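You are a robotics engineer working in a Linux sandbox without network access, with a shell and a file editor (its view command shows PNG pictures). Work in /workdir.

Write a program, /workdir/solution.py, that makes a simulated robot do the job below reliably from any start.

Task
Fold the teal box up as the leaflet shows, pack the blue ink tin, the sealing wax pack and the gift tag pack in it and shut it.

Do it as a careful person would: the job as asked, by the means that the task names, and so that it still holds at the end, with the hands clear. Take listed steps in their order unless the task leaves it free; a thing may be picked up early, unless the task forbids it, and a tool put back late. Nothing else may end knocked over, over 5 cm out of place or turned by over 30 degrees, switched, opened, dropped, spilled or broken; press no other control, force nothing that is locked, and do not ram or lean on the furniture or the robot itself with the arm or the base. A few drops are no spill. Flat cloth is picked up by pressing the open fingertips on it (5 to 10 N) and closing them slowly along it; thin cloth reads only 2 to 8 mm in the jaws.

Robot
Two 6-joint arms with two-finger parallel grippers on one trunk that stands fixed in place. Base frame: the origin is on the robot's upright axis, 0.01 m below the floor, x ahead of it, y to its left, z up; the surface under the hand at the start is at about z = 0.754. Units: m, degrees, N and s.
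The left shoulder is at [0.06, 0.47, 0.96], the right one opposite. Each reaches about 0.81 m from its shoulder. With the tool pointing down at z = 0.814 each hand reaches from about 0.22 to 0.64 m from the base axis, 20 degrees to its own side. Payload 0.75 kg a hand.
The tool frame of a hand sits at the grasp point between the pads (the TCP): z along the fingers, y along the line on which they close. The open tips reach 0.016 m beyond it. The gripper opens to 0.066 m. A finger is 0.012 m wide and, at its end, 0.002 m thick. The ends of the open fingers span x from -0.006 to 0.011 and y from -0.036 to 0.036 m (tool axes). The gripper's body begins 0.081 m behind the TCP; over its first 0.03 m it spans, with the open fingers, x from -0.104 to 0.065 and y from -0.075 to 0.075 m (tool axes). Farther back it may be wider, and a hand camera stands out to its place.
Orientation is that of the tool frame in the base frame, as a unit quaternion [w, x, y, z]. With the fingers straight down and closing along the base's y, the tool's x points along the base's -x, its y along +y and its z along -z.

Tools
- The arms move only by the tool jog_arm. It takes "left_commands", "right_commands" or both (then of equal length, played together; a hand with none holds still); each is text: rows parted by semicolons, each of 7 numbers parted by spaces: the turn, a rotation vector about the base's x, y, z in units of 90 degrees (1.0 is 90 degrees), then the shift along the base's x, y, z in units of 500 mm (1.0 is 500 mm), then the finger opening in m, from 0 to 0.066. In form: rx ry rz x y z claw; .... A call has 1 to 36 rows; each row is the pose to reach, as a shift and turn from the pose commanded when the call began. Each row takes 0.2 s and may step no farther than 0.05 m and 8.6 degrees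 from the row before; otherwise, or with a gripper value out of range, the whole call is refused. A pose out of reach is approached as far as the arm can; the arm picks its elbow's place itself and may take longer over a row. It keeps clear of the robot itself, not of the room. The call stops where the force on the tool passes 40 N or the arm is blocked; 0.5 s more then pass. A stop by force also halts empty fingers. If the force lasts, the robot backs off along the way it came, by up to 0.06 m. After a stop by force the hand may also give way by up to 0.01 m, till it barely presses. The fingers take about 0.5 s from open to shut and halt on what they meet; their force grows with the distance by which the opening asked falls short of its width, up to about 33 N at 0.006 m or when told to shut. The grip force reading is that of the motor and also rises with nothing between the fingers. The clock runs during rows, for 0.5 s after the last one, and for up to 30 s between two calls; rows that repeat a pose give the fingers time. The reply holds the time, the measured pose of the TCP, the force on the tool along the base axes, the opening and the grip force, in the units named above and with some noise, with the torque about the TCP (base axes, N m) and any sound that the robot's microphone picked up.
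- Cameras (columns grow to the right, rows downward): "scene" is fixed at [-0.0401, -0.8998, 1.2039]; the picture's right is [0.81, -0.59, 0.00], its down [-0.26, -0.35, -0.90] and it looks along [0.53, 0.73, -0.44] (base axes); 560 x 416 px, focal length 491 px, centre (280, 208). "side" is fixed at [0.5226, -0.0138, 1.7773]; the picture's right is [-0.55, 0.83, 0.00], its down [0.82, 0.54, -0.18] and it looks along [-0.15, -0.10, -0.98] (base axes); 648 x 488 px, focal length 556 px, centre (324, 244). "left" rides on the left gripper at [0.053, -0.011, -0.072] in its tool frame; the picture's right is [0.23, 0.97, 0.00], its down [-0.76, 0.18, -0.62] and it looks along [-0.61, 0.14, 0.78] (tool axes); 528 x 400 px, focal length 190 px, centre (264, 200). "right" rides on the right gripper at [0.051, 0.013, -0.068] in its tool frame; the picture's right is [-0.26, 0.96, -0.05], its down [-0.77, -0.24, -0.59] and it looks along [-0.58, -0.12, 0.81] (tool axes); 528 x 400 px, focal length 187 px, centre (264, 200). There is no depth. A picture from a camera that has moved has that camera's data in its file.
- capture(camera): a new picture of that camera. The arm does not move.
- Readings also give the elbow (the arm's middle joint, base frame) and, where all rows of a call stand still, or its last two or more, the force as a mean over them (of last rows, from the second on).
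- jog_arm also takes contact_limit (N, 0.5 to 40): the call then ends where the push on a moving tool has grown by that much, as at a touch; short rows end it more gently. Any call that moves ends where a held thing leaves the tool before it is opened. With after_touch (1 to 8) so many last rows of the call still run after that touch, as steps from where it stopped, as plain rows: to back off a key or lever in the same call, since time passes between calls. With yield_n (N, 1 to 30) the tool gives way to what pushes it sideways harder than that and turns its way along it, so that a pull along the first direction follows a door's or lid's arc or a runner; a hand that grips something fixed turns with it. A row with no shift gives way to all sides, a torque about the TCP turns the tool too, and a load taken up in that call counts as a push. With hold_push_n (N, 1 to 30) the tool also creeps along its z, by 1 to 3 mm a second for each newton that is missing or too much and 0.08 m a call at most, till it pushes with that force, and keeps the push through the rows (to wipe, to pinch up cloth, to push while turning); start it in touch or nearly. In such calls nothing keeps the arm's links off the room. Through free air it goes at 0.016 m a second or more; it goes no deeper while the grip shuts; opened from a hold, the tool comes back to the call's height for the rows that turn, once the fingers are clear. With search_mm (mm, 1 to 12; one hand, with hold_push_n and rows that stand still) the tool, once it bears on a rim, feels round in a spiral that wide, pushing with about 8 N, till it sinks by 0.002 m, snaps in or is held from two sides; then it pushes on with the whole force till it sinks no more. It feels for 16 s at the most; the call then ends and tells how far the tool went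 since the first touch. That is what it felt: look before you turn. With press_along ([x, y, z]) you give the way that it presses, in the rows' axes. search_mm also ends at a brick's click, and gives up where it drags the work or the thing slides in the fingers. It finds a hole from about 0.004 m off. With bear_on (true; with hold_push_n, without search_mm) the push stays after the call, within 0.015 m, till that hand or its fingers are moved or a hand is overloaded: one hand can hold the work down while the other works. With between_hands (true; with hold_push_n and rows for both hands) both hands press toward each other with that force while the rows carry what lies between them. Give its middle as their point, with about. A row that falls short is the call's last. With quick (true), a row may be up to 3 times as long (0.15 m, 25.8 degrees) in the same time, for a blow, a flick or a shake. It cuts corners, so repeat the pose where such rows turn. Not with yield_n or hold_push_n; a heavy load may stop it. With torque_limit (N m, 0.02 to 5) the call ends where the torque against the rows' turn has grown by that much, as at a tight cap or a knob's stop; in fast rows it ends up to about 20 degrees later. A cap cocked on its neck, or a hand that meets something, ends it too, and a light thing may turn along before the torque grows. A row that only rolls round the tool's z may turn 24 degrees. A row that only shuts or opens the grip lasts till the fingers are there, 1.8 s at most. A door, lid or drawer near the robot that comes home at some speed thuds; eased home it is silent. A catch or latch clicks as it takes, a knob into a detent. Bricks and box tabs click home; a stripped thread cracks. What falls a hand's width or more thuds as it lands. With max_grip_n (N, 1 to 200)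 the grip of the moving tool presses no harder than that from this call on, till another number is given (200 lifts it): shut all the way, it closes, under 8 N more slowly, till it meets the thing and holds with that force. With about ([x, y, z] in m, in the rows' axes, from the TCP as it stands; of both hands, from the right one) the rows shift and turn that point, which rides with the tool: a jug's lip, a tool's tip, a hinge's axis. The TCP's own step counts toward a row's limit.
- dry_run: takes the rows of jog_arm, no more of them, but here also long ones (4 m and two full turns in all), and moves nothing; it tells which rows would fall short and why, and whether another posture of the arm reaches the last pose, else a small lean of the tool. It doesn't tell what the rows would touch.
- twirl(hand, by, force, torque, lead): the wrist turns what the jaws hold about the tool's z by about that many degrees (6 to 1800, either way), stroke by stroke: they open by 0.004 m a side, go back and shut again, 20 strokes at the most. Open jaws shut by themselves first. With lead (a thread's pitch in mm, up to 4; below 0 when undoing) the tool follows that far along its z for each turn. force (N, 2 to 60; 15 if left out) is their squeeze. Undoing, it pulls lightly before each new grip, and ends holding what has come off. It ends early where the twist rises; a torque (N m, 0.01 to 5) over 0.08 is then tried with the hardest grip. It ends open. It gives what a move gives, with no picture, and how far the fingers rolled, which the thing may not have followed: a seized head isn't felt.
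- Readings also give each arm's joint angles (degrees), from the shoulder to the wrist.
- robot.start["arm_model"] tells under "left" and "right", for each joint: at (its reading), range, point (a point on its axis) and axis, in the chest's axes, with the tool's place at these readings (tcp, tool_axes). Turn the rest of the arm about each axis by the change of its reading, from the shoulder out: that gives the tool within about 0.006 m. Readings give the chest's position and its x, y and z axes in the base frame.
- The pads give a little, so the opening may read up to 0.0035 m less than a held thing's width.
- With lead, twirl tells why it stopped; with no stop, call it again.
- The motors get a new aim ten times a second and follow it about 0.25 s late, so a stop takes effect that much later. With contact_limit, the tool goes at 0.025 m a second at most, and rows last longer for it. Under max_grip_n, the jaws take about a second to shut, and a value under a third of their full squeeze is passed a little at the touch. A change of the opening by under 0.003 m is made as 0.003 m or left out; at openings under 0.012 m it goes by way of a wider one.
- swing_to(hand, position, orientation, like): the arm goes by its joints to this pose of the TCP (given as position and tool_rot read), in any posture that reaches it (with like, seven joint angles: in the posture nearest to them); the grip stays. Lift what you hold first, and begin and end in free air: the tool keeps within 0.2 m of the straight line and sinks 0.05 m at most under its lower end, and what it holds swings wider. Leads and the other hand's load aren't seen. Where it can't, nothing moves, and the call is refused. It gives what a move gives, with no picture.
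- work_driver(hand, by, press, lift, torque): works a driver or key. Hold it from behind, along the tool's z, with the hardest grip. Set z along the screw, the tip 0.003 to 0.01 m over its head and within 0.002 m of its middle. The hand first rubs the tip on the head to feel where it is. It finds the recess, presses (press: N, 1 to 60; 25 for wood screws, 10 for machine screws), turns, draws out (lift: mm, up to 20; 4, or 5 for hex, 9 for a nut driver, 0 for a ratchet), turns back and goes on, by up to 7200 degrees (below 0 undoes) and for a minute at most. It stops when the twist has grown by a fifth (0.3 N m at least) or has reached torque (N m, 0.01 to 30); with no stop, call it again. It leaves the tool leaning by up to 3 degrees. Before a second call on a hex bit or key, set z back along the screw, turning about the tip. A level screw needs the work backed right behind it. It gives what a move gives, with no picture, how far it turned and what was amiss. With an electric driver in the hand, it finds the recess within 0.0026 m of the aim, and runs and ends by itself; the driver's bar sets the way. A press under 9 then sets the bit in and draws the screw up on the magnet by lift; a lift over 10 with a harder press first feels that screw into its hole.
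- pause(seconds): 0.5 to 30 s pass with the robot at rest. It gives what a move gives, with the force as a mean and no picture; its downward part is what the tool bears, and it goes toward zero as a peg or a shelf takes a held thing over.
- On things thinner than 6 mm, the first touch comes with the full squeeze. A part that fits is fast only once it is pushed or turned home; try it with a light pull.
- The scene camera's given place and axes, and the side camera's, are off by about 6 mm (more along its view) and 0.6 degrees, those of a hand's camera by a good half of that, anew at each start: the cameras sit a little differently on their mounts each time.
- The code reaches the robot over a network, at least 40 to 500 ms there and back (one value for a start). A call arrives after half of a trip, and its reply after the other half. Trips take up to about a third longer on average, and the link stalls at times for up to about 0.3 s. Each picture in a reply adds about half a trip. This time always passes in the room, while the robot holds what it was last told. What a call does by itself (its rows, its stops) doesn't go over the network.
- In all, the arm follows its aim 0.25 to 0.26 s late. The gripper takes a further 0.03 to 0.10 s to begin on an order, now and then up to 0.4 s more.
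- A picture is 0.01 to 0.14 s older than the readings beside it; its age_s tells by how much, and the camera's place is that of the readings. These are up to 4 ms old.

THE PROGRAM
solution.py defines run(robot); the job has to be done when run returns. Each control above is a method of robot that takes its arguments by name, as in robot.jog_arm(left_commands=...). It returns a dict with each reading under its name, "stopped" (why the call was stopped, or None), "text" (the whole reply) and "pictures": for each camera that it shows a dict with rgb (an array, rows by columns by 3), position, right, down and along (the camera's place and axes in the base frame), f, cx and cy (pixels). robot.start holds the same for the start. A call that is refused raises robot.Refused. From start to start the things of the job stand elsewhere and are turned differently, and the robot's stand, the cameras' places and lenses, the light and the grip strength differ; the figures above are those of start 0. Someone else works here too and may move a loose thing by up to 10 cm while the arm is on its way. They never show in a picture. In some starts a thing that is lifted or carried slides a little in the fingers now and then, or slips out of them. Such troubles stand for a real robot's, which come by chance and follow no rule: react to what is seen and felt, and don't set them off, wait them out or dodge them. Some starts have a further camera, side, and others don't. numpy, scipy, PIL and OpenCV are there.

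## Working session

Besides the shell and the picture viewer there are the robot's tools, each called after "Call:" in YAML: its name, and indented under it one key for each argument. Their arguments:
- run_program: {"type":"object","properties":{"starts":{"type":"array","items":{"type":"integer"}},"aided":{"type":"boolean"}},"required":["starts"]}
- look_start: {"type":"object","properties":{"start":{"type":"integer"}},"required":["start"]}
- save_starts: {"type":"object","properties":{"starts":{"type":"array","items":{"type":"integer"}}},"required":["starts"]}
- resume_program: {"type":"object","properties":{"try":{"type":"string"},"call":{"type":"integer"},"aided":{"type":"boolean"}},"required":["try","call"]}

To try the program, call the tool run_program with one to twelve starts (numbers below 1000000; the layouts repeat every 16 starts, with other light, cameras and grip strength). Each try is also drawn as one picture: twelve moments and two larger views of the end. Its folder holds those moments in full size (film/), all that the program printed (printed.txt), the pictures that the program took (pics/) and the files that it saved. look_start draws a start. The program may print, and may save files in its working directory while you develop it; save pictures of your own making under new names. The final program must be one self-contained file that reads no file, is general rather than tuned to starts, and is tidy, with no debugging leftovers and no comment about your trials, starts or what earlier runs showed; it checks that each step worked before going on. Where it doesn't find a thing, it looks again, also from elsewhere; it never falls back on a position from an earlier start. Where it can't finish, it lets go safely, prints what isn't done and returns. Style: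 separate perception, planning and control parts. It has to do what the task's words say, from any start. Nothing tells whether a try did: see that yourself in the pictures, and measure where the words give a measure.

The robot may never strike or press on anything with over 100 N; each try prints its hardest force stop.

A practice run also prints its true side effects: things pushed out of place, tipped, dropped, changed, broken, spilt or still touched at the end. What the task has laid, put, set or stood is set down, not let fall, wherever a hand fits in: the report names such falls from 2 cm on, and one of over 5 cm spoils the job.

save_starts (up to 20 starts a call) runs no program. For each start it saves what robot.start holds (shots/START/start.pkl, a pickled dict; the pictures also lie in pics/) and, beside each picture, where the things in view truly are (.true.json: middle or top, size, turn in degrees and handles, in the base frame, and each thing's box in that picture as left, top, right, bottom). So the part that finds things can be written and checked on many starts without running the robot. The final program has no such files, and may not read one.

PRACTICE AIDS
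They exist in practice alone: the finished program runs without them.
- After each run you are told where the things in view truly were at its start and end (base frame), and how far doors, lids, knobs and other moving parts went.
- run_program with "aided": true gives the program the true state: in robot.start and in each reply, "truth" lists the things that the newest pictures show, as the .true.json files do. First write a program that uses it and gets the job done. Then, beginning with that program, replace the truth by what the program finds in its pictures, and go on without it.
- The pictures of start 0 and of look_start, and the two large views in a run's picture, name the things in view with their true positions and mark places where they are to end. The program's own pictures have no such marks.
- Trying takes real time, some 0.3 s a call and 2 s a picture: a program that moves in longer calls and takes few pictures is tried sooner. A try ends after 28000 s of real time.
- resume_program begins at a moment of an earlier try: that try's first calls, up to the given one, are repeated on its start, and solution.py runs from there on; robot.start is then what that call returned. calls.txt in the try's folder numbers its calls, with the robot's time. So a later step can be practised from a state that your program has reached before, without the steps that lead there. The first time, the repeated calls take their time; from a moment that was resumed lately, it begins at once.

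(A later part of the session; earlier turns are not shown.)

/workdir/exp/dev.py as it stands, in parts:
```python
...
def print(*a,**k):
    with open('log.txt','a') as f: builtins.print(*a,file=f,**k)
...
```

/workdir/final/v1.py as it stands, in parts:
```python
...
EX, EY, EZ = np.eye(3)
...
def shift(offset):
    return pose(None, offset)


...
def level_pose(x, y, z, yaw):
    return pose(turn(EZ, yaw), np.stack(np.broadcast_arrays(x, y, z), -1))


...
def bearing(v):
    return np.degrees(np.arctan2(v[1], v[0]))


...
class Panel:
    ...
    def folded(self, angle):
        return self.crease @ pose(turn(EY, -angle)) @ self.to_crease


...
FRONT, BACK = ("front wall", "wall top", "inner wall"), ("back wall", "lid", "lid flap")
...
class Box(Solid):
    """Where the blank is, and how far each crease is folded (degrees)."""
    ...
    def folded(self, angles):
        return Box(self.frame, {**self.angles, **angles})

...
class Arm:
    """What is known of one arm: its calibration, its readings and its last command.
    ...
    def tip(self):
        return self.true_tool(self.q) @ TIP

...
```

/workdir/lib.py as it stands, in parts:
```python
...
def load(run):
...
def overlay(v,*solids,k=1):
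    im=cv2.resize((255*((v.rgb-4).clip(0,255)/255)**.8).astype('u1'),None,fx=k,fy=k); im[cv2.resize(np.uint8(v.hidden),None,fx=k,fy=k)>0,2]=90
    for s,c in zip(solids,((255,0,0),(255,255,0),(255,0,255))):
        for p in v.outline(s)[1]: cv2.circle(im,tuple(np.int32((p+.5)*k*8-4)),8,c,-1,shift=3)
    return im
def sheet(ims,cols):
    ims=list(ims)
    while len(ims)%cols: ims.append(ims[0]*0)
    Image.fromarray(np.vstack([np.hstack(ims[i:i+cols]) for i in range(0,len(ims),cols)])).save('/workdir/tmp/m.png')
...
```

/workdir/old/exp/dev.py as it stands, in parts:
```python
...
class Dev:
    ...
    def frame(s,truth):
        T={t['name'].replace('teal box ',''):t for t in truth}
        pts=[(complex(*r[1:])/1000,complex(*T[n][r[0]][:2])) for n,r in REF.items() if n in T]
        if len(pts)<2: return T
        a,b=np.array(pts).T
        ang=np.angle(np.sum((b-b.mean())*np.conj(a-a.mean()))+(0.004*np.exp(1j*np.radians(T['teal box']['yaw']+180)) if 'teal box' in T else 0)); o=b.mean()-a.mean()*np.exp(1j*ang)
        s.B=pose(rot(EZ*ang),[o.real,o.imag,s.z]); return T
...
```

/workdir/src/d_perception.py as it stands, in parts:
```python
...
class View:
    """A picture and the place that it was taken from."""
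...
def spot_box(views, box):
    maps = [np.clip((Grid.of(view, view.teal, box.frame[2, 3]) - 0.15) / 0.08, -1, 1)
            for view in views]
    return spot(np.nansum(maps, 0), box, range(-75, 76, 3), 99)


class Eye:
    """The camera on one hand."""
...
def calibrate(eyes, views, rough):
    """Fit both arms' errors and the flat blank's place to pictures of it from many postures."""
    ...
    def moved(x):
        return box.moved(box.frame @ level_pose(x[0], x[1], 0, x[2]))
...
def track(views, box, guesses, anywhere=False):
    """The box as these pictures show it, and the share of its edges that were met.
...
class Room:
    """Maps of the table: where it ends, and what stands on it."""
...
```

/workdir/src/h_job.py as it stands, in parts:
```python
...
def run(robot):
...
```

View /workdir/runs/081_start75/film.png

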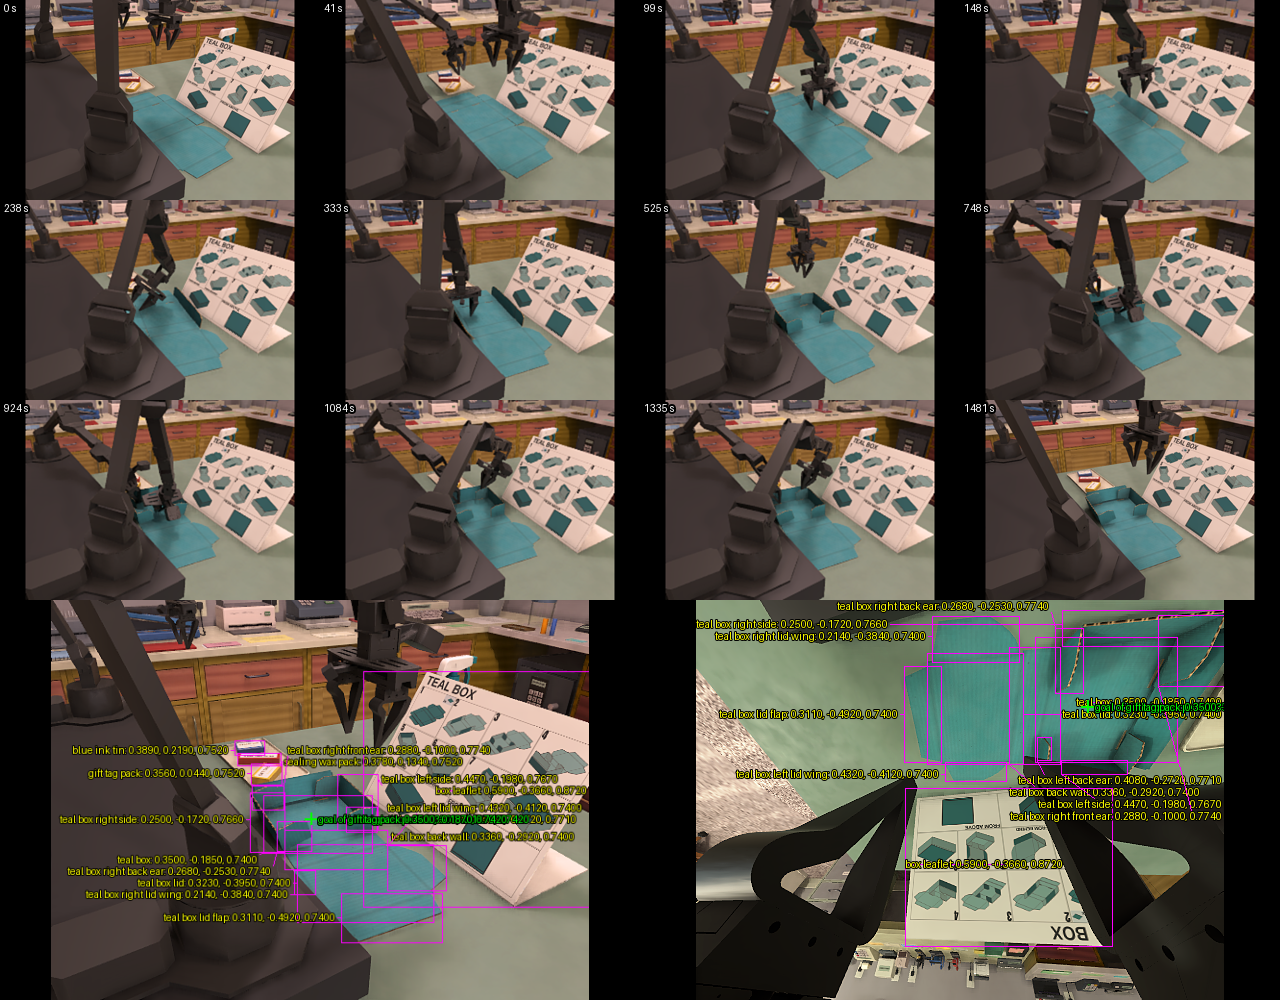

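View /workdir/tmp/leaf.png

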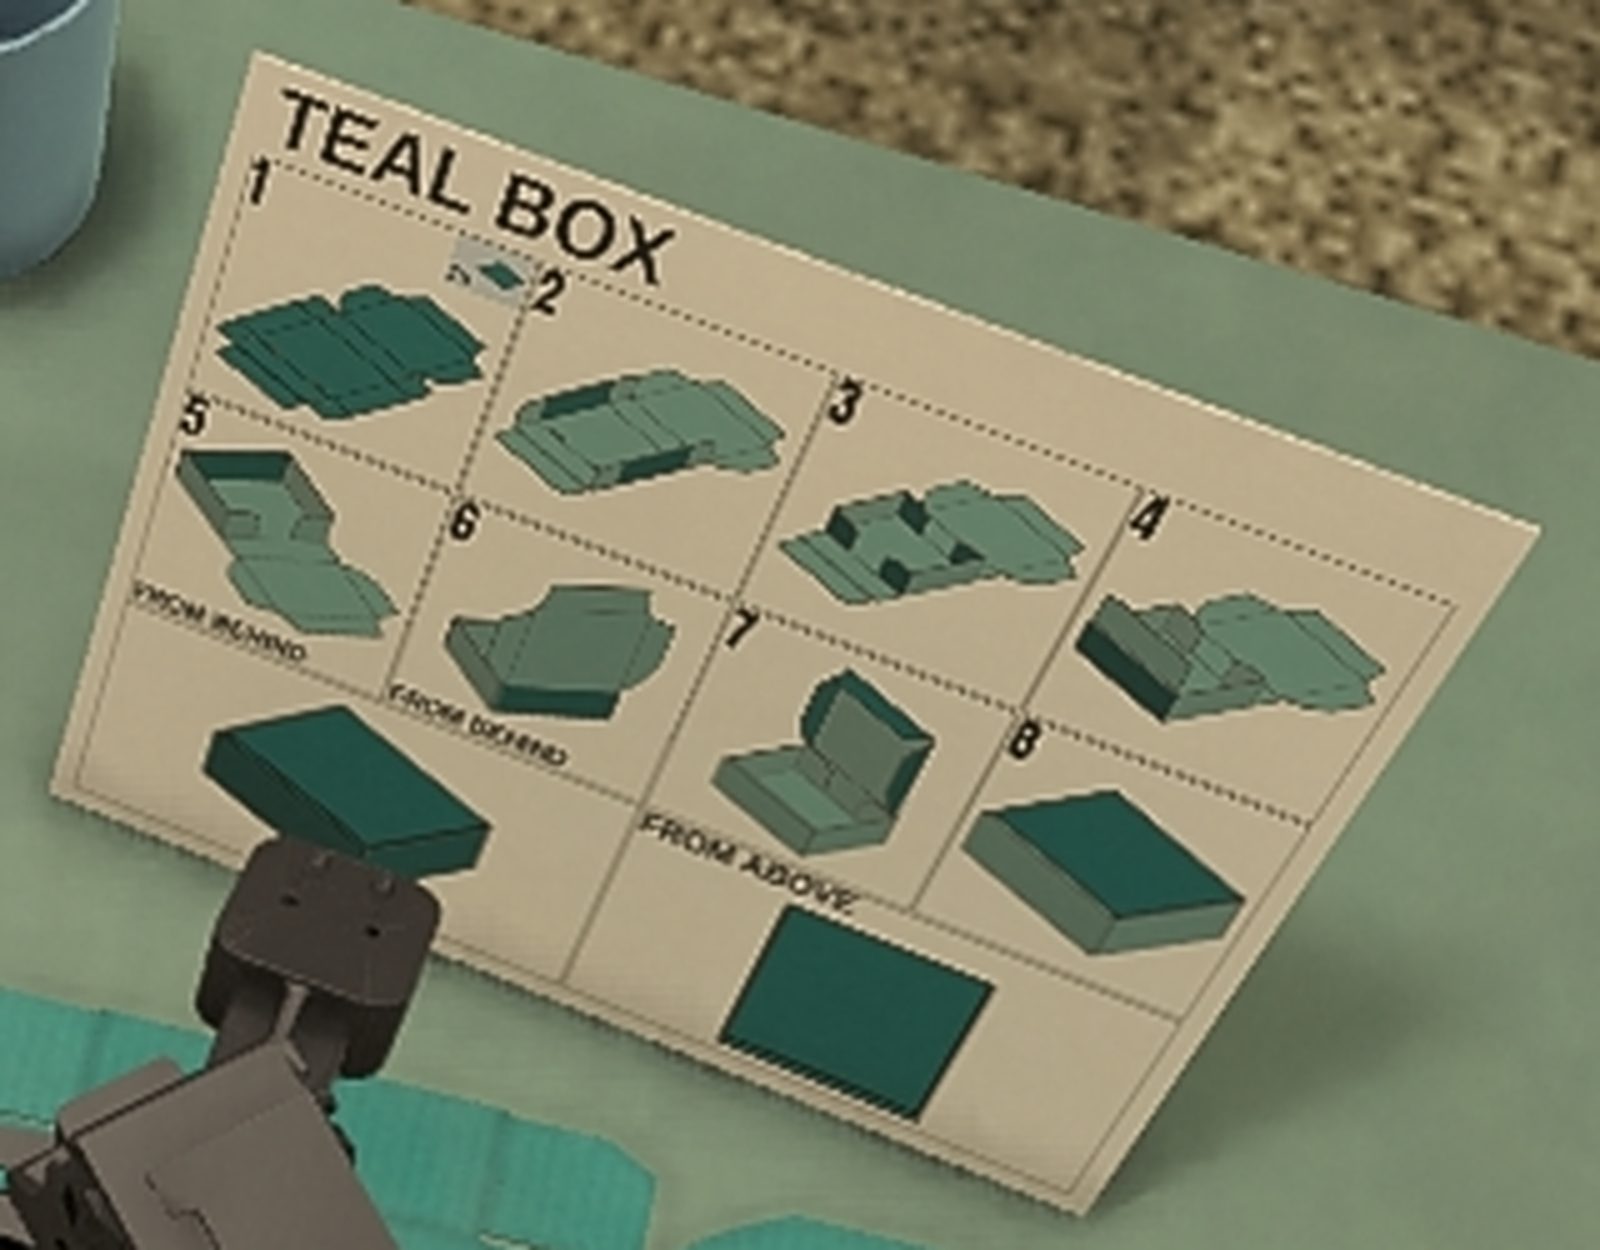

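```bash
cd /workdir
ls runs/081_start75/pics | wc -l; ls runs/081_start75/pics | tail -70 | tr '\n' ' '; grep capture runs/081_start75/calls.txt | awk '{printf "%d:%s@%s ", NR,$1,$2}' | cut -c700-; cat mont.py
```

```text
266
382_right.json 382_right.png 385_left.json 385_left.png 437_right.json 437_right.png 439_right.json 439_right.png 441_right.json 441_right.png 444_left.json 444_left.png 446_left.json 446_left.png 448_left.json 448_left.png 450_left.json 450_left.png 459_left.json 459_left.png 462_left.json 462_left.png 464_left.json 464_left.png 511_right.json 511_right.png 513_right.json 513_right.png 515_right.json 515_right.png 521_left.json 521_left.png 524_left.json 524_left.png 526_left.json 526_left.png 576_right.json 576_right.png 578_right.json 578_right.png 581_left.json 581_left.png 628_right.json 628_right.png 630_right.json 630_right.png 632_right.json 632_right.png 638_left.json 638_left.png 640_left.json 640_left.png 642_left.json 642_left.png 692_right.json 692_right.png 694_right.json 694_right.png 696_right.json 696_right.png 702_left.json 702_left.png 704_left.json 704_left.png 706_left.json 706_left.png 755_right.json 755_right.png 757_right.json 757_right.png  60:178@327.7 61:180@330.0 62:186@353.8 63:188@355.8 64:190@359.9 65:193@362.7 66:195@368.1 67:200@376.0 68:202@378.0 69:204@381.3 70:215@420.0 71:217@422.0 72:219@424.6 73:221@426.6 74:223@432.2 75:234@471.3 76:236@473.3 77:238@475.9 78:240@478.1 79:242@483.3 80:253@525.1 81:255@527.2 82:257@529.8 83:259@532.0 84:261@537.6 85:272@578.5 86:274@580.7 87:276@586.0 88:290@628.6 89:292@630.8 90:295@641.4 91:302@657.7 92:304@659.9 93:306@666.4 94:333@725.1 95:335@727.1 96:338@737.7 97:387@838.6 98:389@840.6 99:391@846.3 100:394@854.3 101:396@856.4 102:398@858.2 103:400@860.3 104:408@884.2 105:411@887.0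 106:413@893.3 107:458@986.1 108:460@988.3 109:462@993.8 110:468@1008.6 111:471@1011.4 112:473@1017.8 113:521@1115.5 114:523@1117.7 115:526@1129.0 116:571@1221.3 117:573@1223.5 118:575@1228.9 119:581@1244.0 120:583@1245.9 121:585@1252.3 122:633@1347.1 123:635@1349.3 124:637@1354.8 125:643@1369.7 126:645@1371.7 127:647@1377.9 128:695@1471.4 129:697@1473.6 
import sys,glob
from PIL import Image,ImageDraw
def mont(files,out,cols=3,W=None):
    ims=[Image.open(f).convert('RGB') for f in files]
    W=W or max(i.size[0] for i in ims); H=int(W*0.757)
    rows=(len(ims)+cols-1)//cols
    S=Image.new('RGB',(W*cols,H*rows))
    for k,(f,im) in enumerate(zip(files,ims)):
        im=im.resize((W,H),Image.LANCZOS); ImageDraw.Draw(im).text((3,3),f.split('/')[-1][:-4],fill=(255,255,0))
        S.paste(im,((k%cols)*W,(k//cols)*H))
    S.save(out)
if __name__=='__main__':
    mont(sys.argv[3:],'/workdir/tmp/m.png',int(sys.argv[1]),int(sys.argv[2]))
```

```bash
cd /workdir && F=($(ls runs/081_start75/pics/*.png | sort -V)); echo ${#F[@]}; python3 mont.py 3 528 ${F[97]} ${F[98]} ${F[99]} ${F[100]} ${F[101]} ${F[102]} ${F[107]} ${F[108]} ${F[109]}; sed -n 336,392p runs/081_start75/calls.txt | awk '{printf "%s %s %s; ",$1,$2,$4}'
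```

```text
133
336 733.8 jog_arm; 337 737.6 jog_arm; 338 737.7 capture; 339 741.5 jog_arm; 340 744.0 jog_arm; 341 748.2 jog_arm; 342 751.7 jog_arm; 343 753.2 jog_arm; 344 754.2 jog_arm; 345 755.6 jog_arm; 346 756.7 jog_arm; 347 758.8 jog_arm; 348 759.8 jog_arm; 349 761.7 jog_arm; 350 763.6 jog_arm; 351 764.4 swing_to; 352 765.3 swing_to; 353 766.1 jog_arm; 354 768.7 pause; 355 771.3 jog_arm; 356 777.3 jog_arm; 357 779.2 jog_arm; 358 781.8 pause; 359 783.1 jog_arm; 360 785.6 jog_arm; 361 789.1 jog_arm; 362 791.1 jog_arm; 363 791.9 jog_arm; 364 793.4 jog_arm; 365 794.2 jog_arm; 366 795.5 jog_arm; 367 797.7 jog_arm; 368 799.6 jog_arm; 369 801.1 pause; 370 802.2 jog_arm; 371 804.8 pause; 372 805.6 jog_arm; 373 808.2 pause; 374 810.6 jog_arm; 375 812.4 jog_arm; 376 814.0 pause; 377 815.0 jog_arm; 378 817.6 pause; 379 819.0 jog_arm; 380 821.6 pause; 381 823.2 jog_arm; 382 826.8 pause; 383 829.8 jog_arm; 384 832.2 jog_arm; 385 836.9 jog_arm; 386 838.5 jog_arm; 387 838.6 capture; 388 840.5 jog_arm; 389 840.6 capture; 390 846.2 jog_arm; 391 846.3 capture; 392 849.9 jog_arm; 
```

View /workdir/tmp/m.png

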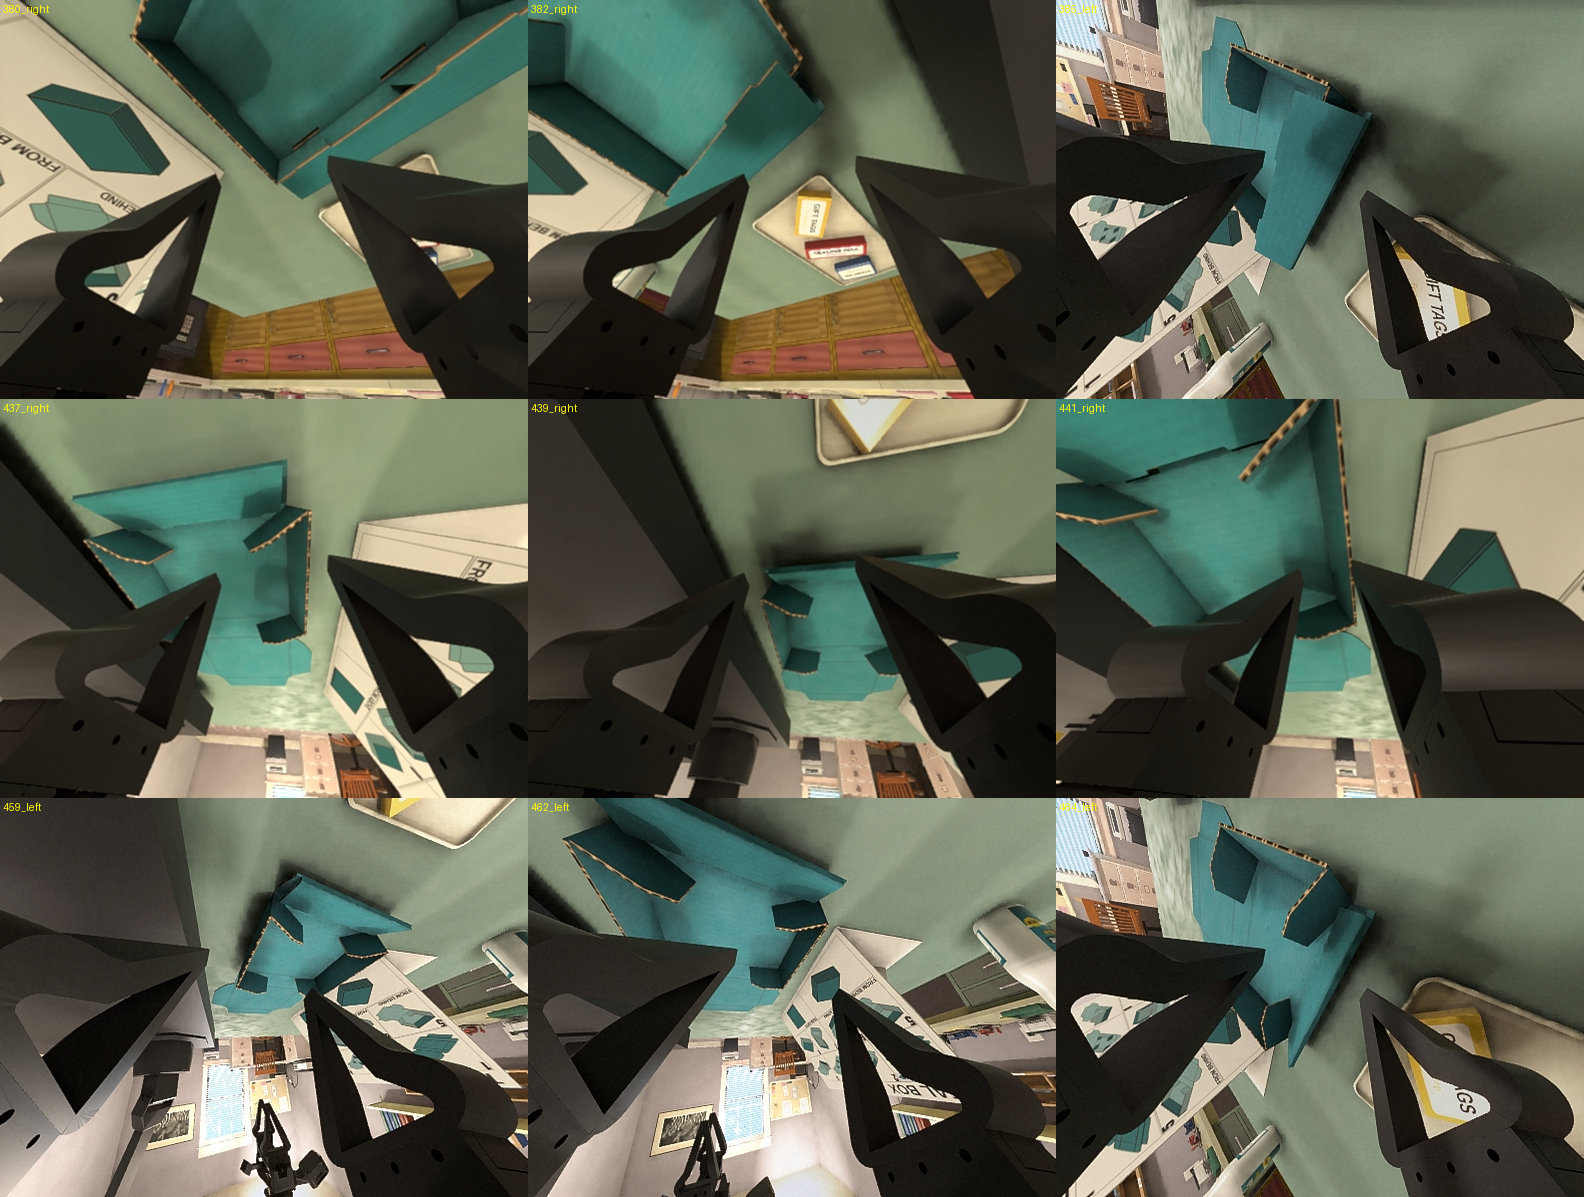

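```bash
cd /workdir && sed -n 304,334p runs/081_start75/calls.txt | awk '{printf "%s %s %s; ",$1,$2,$4}'; echo; cat runs/081_start75/pics/380_right.json | head -c 700; echo; cat locks.py | head -40; python3 locks.py 080 076 074 2>&1 | cut -c1-260 | tail -50
```

```text
304 659.9 capture; 305 666.3 jog_arm; 306 666.4 capture; 307 670.3 jog_arm; 308 672.9 jog_arm; 309 679.1 jog_arm; 310 684.1 jog_arm; 311 685.5 jog_arm; 312 687.5 jog_arm; 313 688.3 swing_to; 314 689.1 swing_to; 315 691.1 jog_arm; 316 692.7 jog_arm; 317 693.5 swing_to; 318 694.4 swing_to; 319 696.0 jog_arm; 320 697.0 jog_arm; 321 698.5 jog_arm; 322 700.3 jog_arm; 323 702.9 pause; 324 704.9 jog_arm; 325 705.8 jog_arm; 326 707.2 swing_to; 327 708.5 swing_to; 328 711.3 jog_arm; 329 713.9 jog_arm; 330 718.4 jog_arm; 331 722.0 jog_arm; 332 725.0 jog_arm; 333 725.1 capture; 334 727.0 jog_arm; 
{"position": [0.3745, -0.1794, 0.943], "right": [-0.6667, 0.7435, -0.0519], "down": [0.5586, 0.5445, 0.6257], "along": [0.4935, 0.3881, -0.7784], "f": 162.5, "cx": 264.0, "cy": 200.0, "age_s": 0.032}
"""FW/WT/IW along the end of each lock attempt"""
import sys,glob,re
for d in sorted(sum([glob.glob(f'runs/{p}*') for p in sys.argv[1:]],[])):
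    t=open(d+'/log.txt').read()
    for s in t.split('== ')[1:]:
        if not s.startswith('lock'): continue
        A=dict(FW=0,WT=0,IW=0)
        for part in s.split('glimpse')[1:]:
            o=[]; k=0
            for l in part.split('\n')[1:]:
                if 'click' in l: o.append('C'*l.count('click'))
                elif '! ' in l: o.append('!')
                elif ' | ' in l:
                    k+=1; old=dict(A); A.update({a:int(b) for a,b in re.findall(r' (FW|WT|IW)=(-?\d+)',l)})
                    if k>=8 and old!=A: o.append('%d:%d/%d/%d'%(k,*A.values()))
            if k>4: print(d[5:].replace('start',''),' '.join(o))
074_19 8:88/96/58 10:90/70/110 ! !
074_19 9:90/76/104 10:90/74/104 11:90/77/104 12:90/78/102 CC 14:90/80/100 16:90/83/97 17:90/85/95 18:90/91/88
074_21 ! 8:88/56/98 10:90/61/118 11:90/59/118 12:90/52/113 13:90/59/121 14:90/59/119 15:90/60/119 18:90/61/118 19:90/64/116 20:90/65/114 21:90/67/113 22:90/70/108 23:89/58/102 24:52/39/70
074_21 ! 8:88/52/100 9:90/60/120 11:89/57/108 12:90/60/120 15:90/62/118 18:90/69/111 19:90/71/109 20:90/73/107 CC 21:90/85/94
074_23 ! 8:89/97/59 9:89/97/55 10:90/70/110 12:90/76/103 15:90/78/103 16:90/79/101 CC 19:90/90/90 20:90/92/89 22:90/95/84
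074_24 ! ! 8:90/98/55 9:90/96/57 10:90/69/109 11:90/69/110 12:90/72/97 13:90/70/110 15:90/74/106 16:90/76/104 18:90/78/103 CC 19:90/82/99 20:90/83/97 21:90/84/96 22:90/90/89
074_26 8:88/70/83 10:90/70/111 11:90/67/111 12:90/62/104 13:90/66/114 14:90/64/114 15:90/65/114 18:90/67/113 CC 19:90/83/97 20:90/86/94 22:90/88/91
074_27 9:87/74/81 10:90/70/110 11:90/66/110 12:90/64/102 13:90/68/112 14:90/65/112 15:90/67/112 16:90/68/112 CC 19:90/82/99 20:90/84/97 21:90/85/96 22:90/86/93
074_29 ! 8:88/97/56 9:88/96/55 10:89/72/100 11:89/71/108 12:89/76/102 13:89/78/102 14:89/78/101 CC 15:89/80/101 18:89/80/100 19:89/91/90 20:89/92/88 22:89/92/86
074_31 ! 8:89/97/58 9:89/97/55 10:89/71/103 11:89/71/109 12:89/76/103 15:89/78/103 CC 16:89/80/100 19:89/90/91 20:89/92/88 21:89/94/87 22:89/94/84
076_32 8:89/97/57 10:90/70/110 15:90/73/107 16:90/75/106 18:90/76/104 19:90/78/102 CC 20:90/82/99 21:90/84/97 22:90/85/95 30:90/86/94 31:90/92/88
076_35 ! 8:89/96/58 9:89/96/55 10:89/70/110 12:89/76/103 13:89/77/103 16:89/79/101 CC 20:89/93/87 21:89/95/86 32:89/94/86
076_37 8:89/98/58 9:89/98/56 10:90/71/109 11:90/71/108 12:90/75/104 13:90/77/104 14:90/77/102 16:90/79/101 CC 20:90/90/90 22:90/92/88 31:90/95/84
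076_39 8:90/97/57 10:90/70/110 12:89/75/92 13:90/70/110 15:90/74/106 16:90/76/104 19:90/78/103 CC 20:90/91/90 21:90/95/86 32:90/94/86
076_40 ! 8:88/97/58 9:88/97/56 10:90/70/110 11:90/70/108 12:90/76/103 13:90/77/103 15:90/79/102 CC 16:90/80/100 20:90/90/91 22:90/91/90 31:90/91/88
076_42 8:88/88/68 9:88/86/68 10:90/70/110 12:89/70/97 13:90/70/111 14:90/68/111 15:90/71/109 17:90/72/108 19:90/74/106 CC 20:90/86/95 21:90/90/90 31:90/90/89
076_43 ! ! 8:89/98/59 9:89/96/56 10:90/70/110 11:90/70/108 12:90/75/104 13:90/78/104 14:90/76/104 15:90/79/101 CC 18:90/80/101 20:90/86/95 21:90/90/90 22:90/92/89 29:90/93/87 31:90/95/85
076_44 8:91/97/58 10:89/71/103 11:89/71/108 12:89/77/102 15:89/79/101 CC 20:89/89/92 21:89/92/88 31:89/95/86
076_46 8:88/49/105 10:90/58/121 11:90/58/119 12:90/49/115 13:90/59/121 14:90/59/119 16:90/61/119 19:90/61/118 CC 20:90/81/99 21:90/86/95 22:90/88/93 31:90/89/91
076_47 ! 8:90/97/58 9:89/97/56 10:90/70/110 12:90/76/103 15:90/78/103 16:90/80/100 CC 20:90/89/92 21:90/92/89 31:90/93/87
080_48 ! ! 8:90/98/57 9:90/97/57 10:90/70/110 11:90/70/109 12:90/77/102 13:90/78/102 15:90/80/100 CC 20:90/88/93 21:90/90/91 31:90/91/88
080_49 8:89/89/67 9:89/87/67 10:89/70/110 12:89/70/96 13:90/70/111 14:90/68/111 15:90/72/108 17:90/73/107 18:90/75/106 19:90/76/104 CC 20:90/88/93 21:90/92/89 23:90/93/88 31:90/95/85
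080_50 ! ! 8:88/97/58 9:88/97/56 10:89/71/102 11:89/71/108 12:89/75/104 15:89/80/101 CC 20:89/86/94 21:89/90/90 31:89/90/88
080_52 ! 8:88/97/58 10:90/70/110 15:90/74/107 16:90/75/105 18:90/77/103 19:90/80/101 CC 20:90/82/99 21:90/84/96 22:90/87/94 25:90/88/92 28:90/89/91 31:90/95/84
080_53 ! ! 8:89/97/59 9:89/97/57 10:90/71/109 12:90/76/103 13:90/77/103 14:90/76/103 15:90/79/101 CC 16:90/80/101 18:90/80/100 20:90/86/94 21:90/90/90 31:90/90/88
080_54 ! 8:90/97/59 9:90/97/56 10:90/70/110 12:90/76/103 15:90/79/101 CC 20:90/82/99 21:90/84/96 22:90/86/95 27:90/87/95 28:90/87/93 31:90/91/89
080_55 8:91/98/58 9:89/96/58 10:90/70/110 11:90/69/110 12:90/75/93 13:90/70/110 15:90/73/107 16:90/76/105 18:90/77/103 19:90/80/100 20:90/90/90 21:90/93/88 22:90/95/86 24:90/92/88 25:90/95/86
080_55 9:90/89/91 10:90/88/91 13:90/89/91 16:90/92/88 17:90/95/86 28:90/94/86
080_55 9:90/88/92 10:90/87/92 16:90/89/92 18:90/90/90 19:90/95/84 20:90/95/86 28:90/94/86
080_57 ! 8:88/49/104 10:90/58/121 11:90/58/119 12:90/51/117 13:90/58/121 14:90/58/119 15:90/60/119 18:90/61/119 19:90/61/118 CC 20:90/82/98 21:90/85/95 22:90/87/94 31:90/88/92
080_58 8:89/97/62 9:89/96/56 10:90/71/109 12:90/75/104 13:90/76/104 14:90/75/104 15:90/77/104 16:90/79/101 18:90/80/101 19:90/80/100 20:90/90/90 21:90/92/89 23:90/95/86 24:90/94/87 27:90/95/85 28:90/94/87 31:90/94/85
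080_58 9:90/90/90 10:90/89/90 16:90/91/90 17:90/91/89 18:90/92/89 19:90/95/85
080_58 11:90/89/92 16:90/92/89 17:90/95/86 28:90/94/86
080_59 8:88/69/87 9:88/67/87 10:90/69/111 11:90/65/113 12:90/59/107 13:90/62/118 14:90/60/118 15:90/62/118 16:90/62/117 17:90/63/117 CC 20:90/83/98 21:90/85/95 22:90/89/92 31:90/91/90
080_60 ! 8:91/97/54 10:91/71/109 12:91/77/102 15:91/79/102 CC 16:91/79/100 18:91/82/99 20:90/91/89 21:90/95/86
080_61 ! 8:89/96/56 10:90/70/110 13:90/71/109 15:90/74/106 16:90/76/104 18:90/77/103 19:90/80/101 CC 20:90/90/90 22:90/92/89 31:90/92/87
```

```bash
cd /workdir && W=150 ./seg 080 55 'lock' | head -150
```

```text
== lock the front wall: [l31 18 -> 395 -160 -15] [r17 25] 302 glimpse 0.76 moved 0 0 0 err 1 3 0.9
 304 NS=89 NFE=84 NBE=91 FW=23 WT=1 FFE=84 FBE=90 FS=87 | box -2 -3 0 | r e 0 0 -2 w2 g0 F -1 0 4
 306 | box 6 78 -26 tilt 1 | r e 1 0 1 w2 g0 F -4 -5 1
 308 NS=86 | box 6 78 -26 | r e 1 0 0 w30 g0 F -1 0 -4
 313 met 0.78 moved -1 0 0 err -1 2 0.5
 [l31 18] 315 glimpse 0.66 moved 1 -4 0 err 0 -2 1.0
 318 | box 1 -2 0 | r e -1 -2 -1 w9 g0 F -1 -3 24
 320 IW=5 WT=6 NFE=86 FW=65 NS=85 FS=85 FFE=86 | box 1 -2 0 | l e 3 3 -2 w66 g0 F 10 -4 -4
 322 NFE=98 WT=76 IW=13 FW=91 NS=87 FS=87 FFE=98 | box 1 -2 0 | l e 7 3 5 w57 g0 F -1 3 2
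 324 NFE=93 WT=94 IW=16 NS=90 FS=90 FFE=93 | box 1 -2 0 | l e 7 3 2 w51 g0 F -4 6 5
 326 NFE=91 WT=98 IW=22 FFE=91 | box 1 -2 0 | l e 6 1 5 w44 g0 F -6 7 7
 328 IW=36 | box 1 -2 0 | l e 6 0 6 w37 g0 F -4 7 6
 330 NFE=90 IW=50 FFE=90 | box 1 -2 0 | l e 3 -1 4 w30 g0 F -6 7 5
 332 IW=58 | box 1 -2 0 | l e 1 0 0 w33 g0 F -1 4 18
 334 FW=89 WT=96 | box 1 -2 0 | l e 0 0 3 w34 g0 F 0 0 -2
 336 FW=90 IW=110 WT=70 NS=88 | box 1 -2 -1 | l e 2 -1 3 w8 g0 F 6 -6 -2
 339 WT=69 | box 0 -1 -1 | l e 1 -3 0 w11 g0 F 13 -15 -7
 341 IW=93 WT=75 | box 0 -1 -1 | l e 1 -4 5 w21 g0 F -6 10 7
 343 IW=110 WT=70 | box 0 -1 -1 | l e 2 0 5 w8 g0 F -5 4 10
 346 FS=89 | box 0 -1 -1 | l e 1 -3 2 w11 g0 F 10 -13 -4
 348 IW=107 WT=73 | box 0 -1 -1 | l e 1 1 4 w9 g0 F -8 9 5
 350 IW=105 WT=76 BW=-1 | box 0 -1 -1 tilt 2 | r e -1 1 -1 w9 g0 F 0 0 -5
 352 | box 0 -1 -1 tilt 2 | r e 0 0 -1 w0 g0 F -9 -9 1
 354 IW=103 WT=77 | box 0 -1 -1 tilt 2 | r e 0 0 -2 w0 g0 F 7 5 28
 356 IW=100 WT=80 | box 1 -1 -1 tilt 2 | r e 0 0 -3 w0 g0 F 4 2 30
 358 IW=90 WT=90 | box 1 -1 -1 tilt 1 | l e 2 0 2 w9 g0 F -1 3 14
 360 IW=88 WT=93 NS=90 | box 0 -1 -1 tilt 1 | l e 2 0 1 w9 g0 F 0 0 14
 362 IW=86 WT=95 | box 0 -1 -1 | l e 1 0 -1 w9 g0 F 3 -2 12
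 364 | box 0 -1 -1 tilt 4 | l e -2 -1 -1 w9 g0 F 5 -6 -0
 367 IW=88 WT=92 BW=0 | box 2 -2 1 | l e -3 -3 2 w8 g0 F -8 15 9
 370 IW=86 WT=95 | box 2 -2 1 | l e -2 -2 2 w9 g0 F 6 -8 5
 373 | box 2 -2 1 | l e -2 -2 2 w9 g0 F 7 -9 5
 375 BW=-2 | box 1 -1 1 tilt 4 | l e -3 -3 1 w9 g0 F 3 -7 -0
 378 BW=0 | box 1 -1 1 | l e -2 -2 4 w8 g0 F -10 16 10
 381 | box 1 -1 1 | l e -2 -1 2 w9 g0 F 2 -3 7
 384 | box 1 -1 1 | l e -2 -1 2 w9 g0 F 4 -4 5
 387 | box 1 -1 1 | l e 1 -2 4 w25 g0 F 0 0 -2
 389 | box 1 -1 1 | r e 2 1 -1 w0 g0 F 8 6 -2
 391 | box 1 -1 1 | l e 0 1 -1 w60 g0 F 1 0 -4
 396 met 0.75 moved -2 0 1 err -3 1 0.0 FW 90/90 WT 91/95 IW 91/86
 [l31 18] 400 glimpse 0.89 moved 2 -1 0 err 0 1 0.2
 403 WT=94 | box 3 -1 0 | r e 1 -1 -1 w10 g0 F 0 -2 24
 405 | box 3 -1 0 | l e 1 1 0 w19 g0 F -6 9 2
 407 IW=87 | box 1 1 0 | l e 0 -3 -2 w9 g0 F 15 -18 -2
 409 WT=92 | box 1 1 0 | l e 0 3 1 w33 g0 F -1 4 19
 411 | box 1 1 0 | l e 1 2 2 w34 g0 F -5 7 -0
 413 IW=89 | box 1 1 0 | l e 4 1 2 w8 g0 F 7 -7 -1
 416 WT=89 | box 0 2 -1 | l e 3 -1 -1 w11 g0 F 11 -15 -1
 418 | box 0 2 -1 | l e 4 2 3 w22 g0 F -5 10 4
 420 IW=91 | box 0 2 -1 | l e 4 3 3 w8 g0 F -6 11 5
 423 WT=88 | box 0 2 -1 | l e 3 -1 0 w11 g0 F 12 -14 -6
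 425 | box -1 3 0 | l e 2 3 2 w8 g0 F -6 10 5
 427 | box -1 2 0 tilt 1 | r e -2 3 1 w10 g0 F -1 0 -4
 429 WT=89 BW=-1 | box -1 2 0 tilt 1 | r e -1 -1 0 w0 g0 F -9 -9 1
 431 | box -1 2 0 tilt 1 | r e -1 -2 -7 w0 g0 F 7 7 26
 433 | box -1 2 0 tilt 1 | r e -1 -2 -7 w0 g0 F -3 -2 28
 435 IW=88 WT=92 | box -1 2 0 | l e 3 3 1 w9 g0 F -1 3 12
 437 IW=86 WT=95 | box -1 2 0 | l e 2 3 1 w9 g0 F -3 6 13
 439 | box -1 2 0 | l e 2 3 -1 w9 g0 F -2 5 11
 441 | box -1 2 0 tilt 4 | l e 0 1 0 w9 g0 F 1 0 -0
 444 BW=0 | box -1 2 0 | l e 0 3 2 w8 g0 F -11 16 9
 447 | box -1 2 0 | l e 1 3 1 w9 g0 F 3 -4 6
 450 | box -1 2 0 | l e 1 3 1 w9 g0 F 4 -5 6
 452 BW=-2 | box -1 2 0 tilt 3 | l e 0 0 0 w9 g0 F 9 -10 0
 455 BW=0 | box -1 1 0 | l e 0 2 2 w8 g0 F -11 16 8
 458 | box -1 1 0 | l e 0 2 1 w9 g0 F 5 -6 6
 461 | box -1 1 0 | l e 1 2 1 w9 g0 F 5 -7 5
 464 | box -1 1 0 | l e 4 0 7 w26 g0 F -4 4 -2
 466 WT=94 | box 0 2 0 | r e 1 0 0 w0 g0 F 9 6 -2
 468 | box 0 2 0 | l e 2 2 1 w60 g0 F -1 1 -4
 473 met 0.75 moved -3 4 0 err -3 1 0.4 FW 90/90 WT 94/94 IW 94/86
 [l31 15] 476 glimpse 0.90 moved 2 -1 0 err -1 1 0.4
 479 | box 3 -1 0 | r e 0 -1 -1 w10 g0 F 1 -1 23
 481 | box 3 -1 0 | l e 0 1 0 w18 g0 F -7 9 1
 483 IW=87 | box 2 -1 0 | l e 0 -4 -2 w9 g0 F 13 -18 -4
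 485 IW=88 WT=91 | box 2 -1 0 | l e 1 3 1 w34 g0 F -4 9 19
 487 | box 2 -1 0 | l e 1 0 3 w34 g0 F -4 7 -2
 489 IW=90 | box 1 -1 0 | l e 3 -1 3 w8 g0 F 7 -5 -0
 492 WT=88 | box 0 0 -1 | l e 1 -2 0 w11 g0 F 11 -16 -1
 494 | box 0 0 -1 | l e 4 1 3 w22 g0 F -6 10 4
 496 IW=92 | box 0 0 -1 | l e 4 1 3 w8 g0 F -5 8 4
 499 WT=87 | box -1 1 -1 | l e 3 -1 0 w11 g0 F 12 -17 -7
 501 | box -2 2 -1 | l e 2 3 1 w9 g0 F -8 11 6
 503 | box -1 1 0 tilt 1 | r e -3 3 -1 w10 g0 F -1 1 -5
 505 | box -1 1 0 tilt 1 | r e -1 0 0 w0 g0 F -10 -9 -0
 507 BW=-1 | box -1 1 0 tilt 1 | r e -1 0 -4 w0 g0 F 4 3 26
 509 | box -1 1 0 tilt 1 | r e -1 0 -4 w0 g0 F 4 4 29
 511 WT=89 | box -1 1 0 tilt 1 | l e 2 2 1 w8 g0 F 1 0 13
 513 | box -1 1 0 tilt 1 | l e 2 2 1 w8 g0 F 3 -2 13
 515 IW=90 WT=90 | box -1 1 0 tilt 1 | l e 2 2 1 w8 g0 F 1 -1 13
 517 IW=84 WT=95 | box -1 1 -1 tilt 2 | l e 0 0 0 w10 g0 F 5 -6 0
 520 IW=86 BW=0 | box -1 0 0 | l e 0 1 3 w8 g0 F -8 14 7
 523 | box -1 0 0 | l e 0 1 2 w9 g0 F 5 -8 4
 526 | box -1 0 0 | l e 0 1 2 w9 g0 F 6 -8 4
 528 BW=-2 | box -1 1 0 tilt 4 | l e -2 -1 -1 w9 g0 F 9 -13 0
 531 BW=0 | box 1 0 1 | l e -1 -1 2 w8 g0 F -8 16 8
 534 | box 1 0 1 | l e -1 0 1 w9 g0 F 5 -8 5
 537 | box 1 0 1 | l e -1 0 1 w9 g0 F 2 -2 4
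 540 | box 1 0 1 | l e 3 -3 7 w25 g0 F 1 -2 -2
 542 WT=94 | box 0 0 1 | r e 0 1 0 w0 g0 F 8 7 -2
 544 | box 0 0 1 | l e 0 0 1 w60 g0 F -1 1 -4
 549 met 0.68 moved -2 1 1 err -3 1 0.4 FW 90/90 WT 90/94 IW 90/86
MARK call 550 t 1019.2
```

Call:
save_starts:
  starts: [75]

```text
shots/75: start.pkl, pics/000_scene.true.json, pics/000_right.true.json, pics/000_left.true.json, pics/000_side.true.json
```

```bash
cd /workdir && cat > tmp/un.py <<'E'
from lib import *
def unaided(run):
    i=int(run.split('start')[1]); st=pickle.load(open(f'shots/{i}/start.pkl','rb'))
    fs=sorted(glob.glob(f'runs/{run}/pics/*.png'),key=lambda f:int(f.split('/')[-1].split('_')[0])); fs=[f for f in fs if '/000_' not in f]
    eyes={h:Eye(Arm(h,st),st['pictures'][h]) for h in('left','right')}
    def view(k):
        f=fs[k-1]; p=json.load(open(f[:-3]+'json')); p['rgb']=np.array(Image.open(f).convert('RGB')); return eyes[f[:-4].split('_')[-1]].view(p)
    views=[view(k) for k in range(1,22)]
    rough=spot_box([View(p) for p in st['pictures'].values()],Box(shift(.745*EZ)))
    box,met=calibrate(list(eyes.values()),views,rough); return eyes,view,box,Room(views,box)
if __name__=='__main__':
    eyes,view,box,room=unaided('081_start75')
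    box=box.folded({n:88 for n in box.angles if n.endswith(('side','ear'))}).moved(level_pose(.35,-.185,room.z,-7))
    sprung=[dict(zip(FRONT,(w,*r))) for w in range(24,70,5) for r in((50,60),(33,70),(45,30),(40,0),(20,0),(0,0))]
    ims=[]
    for ks in((91,92),(94,95)):
        vs=[view(k) for k in ks]
        for _ in range(2): box,met=track(vs,box,sprung)
        print(ks,met,box.frame[:2,3],bearing(box.frame[:2,0]),{n:round(a) for n,a in box.angles.items()})
        ims+=[overlay(v,box) for v in vs+[view(ks[1]+1)]]
    sheet(ims,3)
E
./py tmp/un.py; for s in 55 58 57; do ./py - <<E
from lib import *
L=load('080_start$s'); print([(l[0],x) for l in L if 'text' in l[3] for x in l[3]['text'].split('\n') if 'heard' in x or 'sound' in x or 'micro' in x][:10])
E
done
```

```text
(91, 92) 0.6827036599763873 [ 0.34 -0.18] -4.719033380768417 {'front wall': 24, 'wall top': 0, 'inner wall': 2, 'back wall': 0, 'lid': 0, 'lid flap': 0, 'far side': 88, 'far wing': 0, 'far front ear': 88, 'far back ear': 88, 'near side': 88, 'near wing': 0, 'near front ear': 88, 'near back ear': 88}
(94, 95) 0.6652926322043968 [ 0.34 -0.18] -3.210282983333107 {'front wall': 52, 'wall top': 38, 'inner wall': 63, 'back wall': 0, 'lid': 0, 'lid flap': 0, 'far side': 88, 'far wing': 0, 'far front ear': 88, 'far back ear': 88, 'near side': 88, 'near wing': 0, 'near front ear': 88, 'near back ear': 88}
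[]
[]
[(363, 'heard: click, click')]
```

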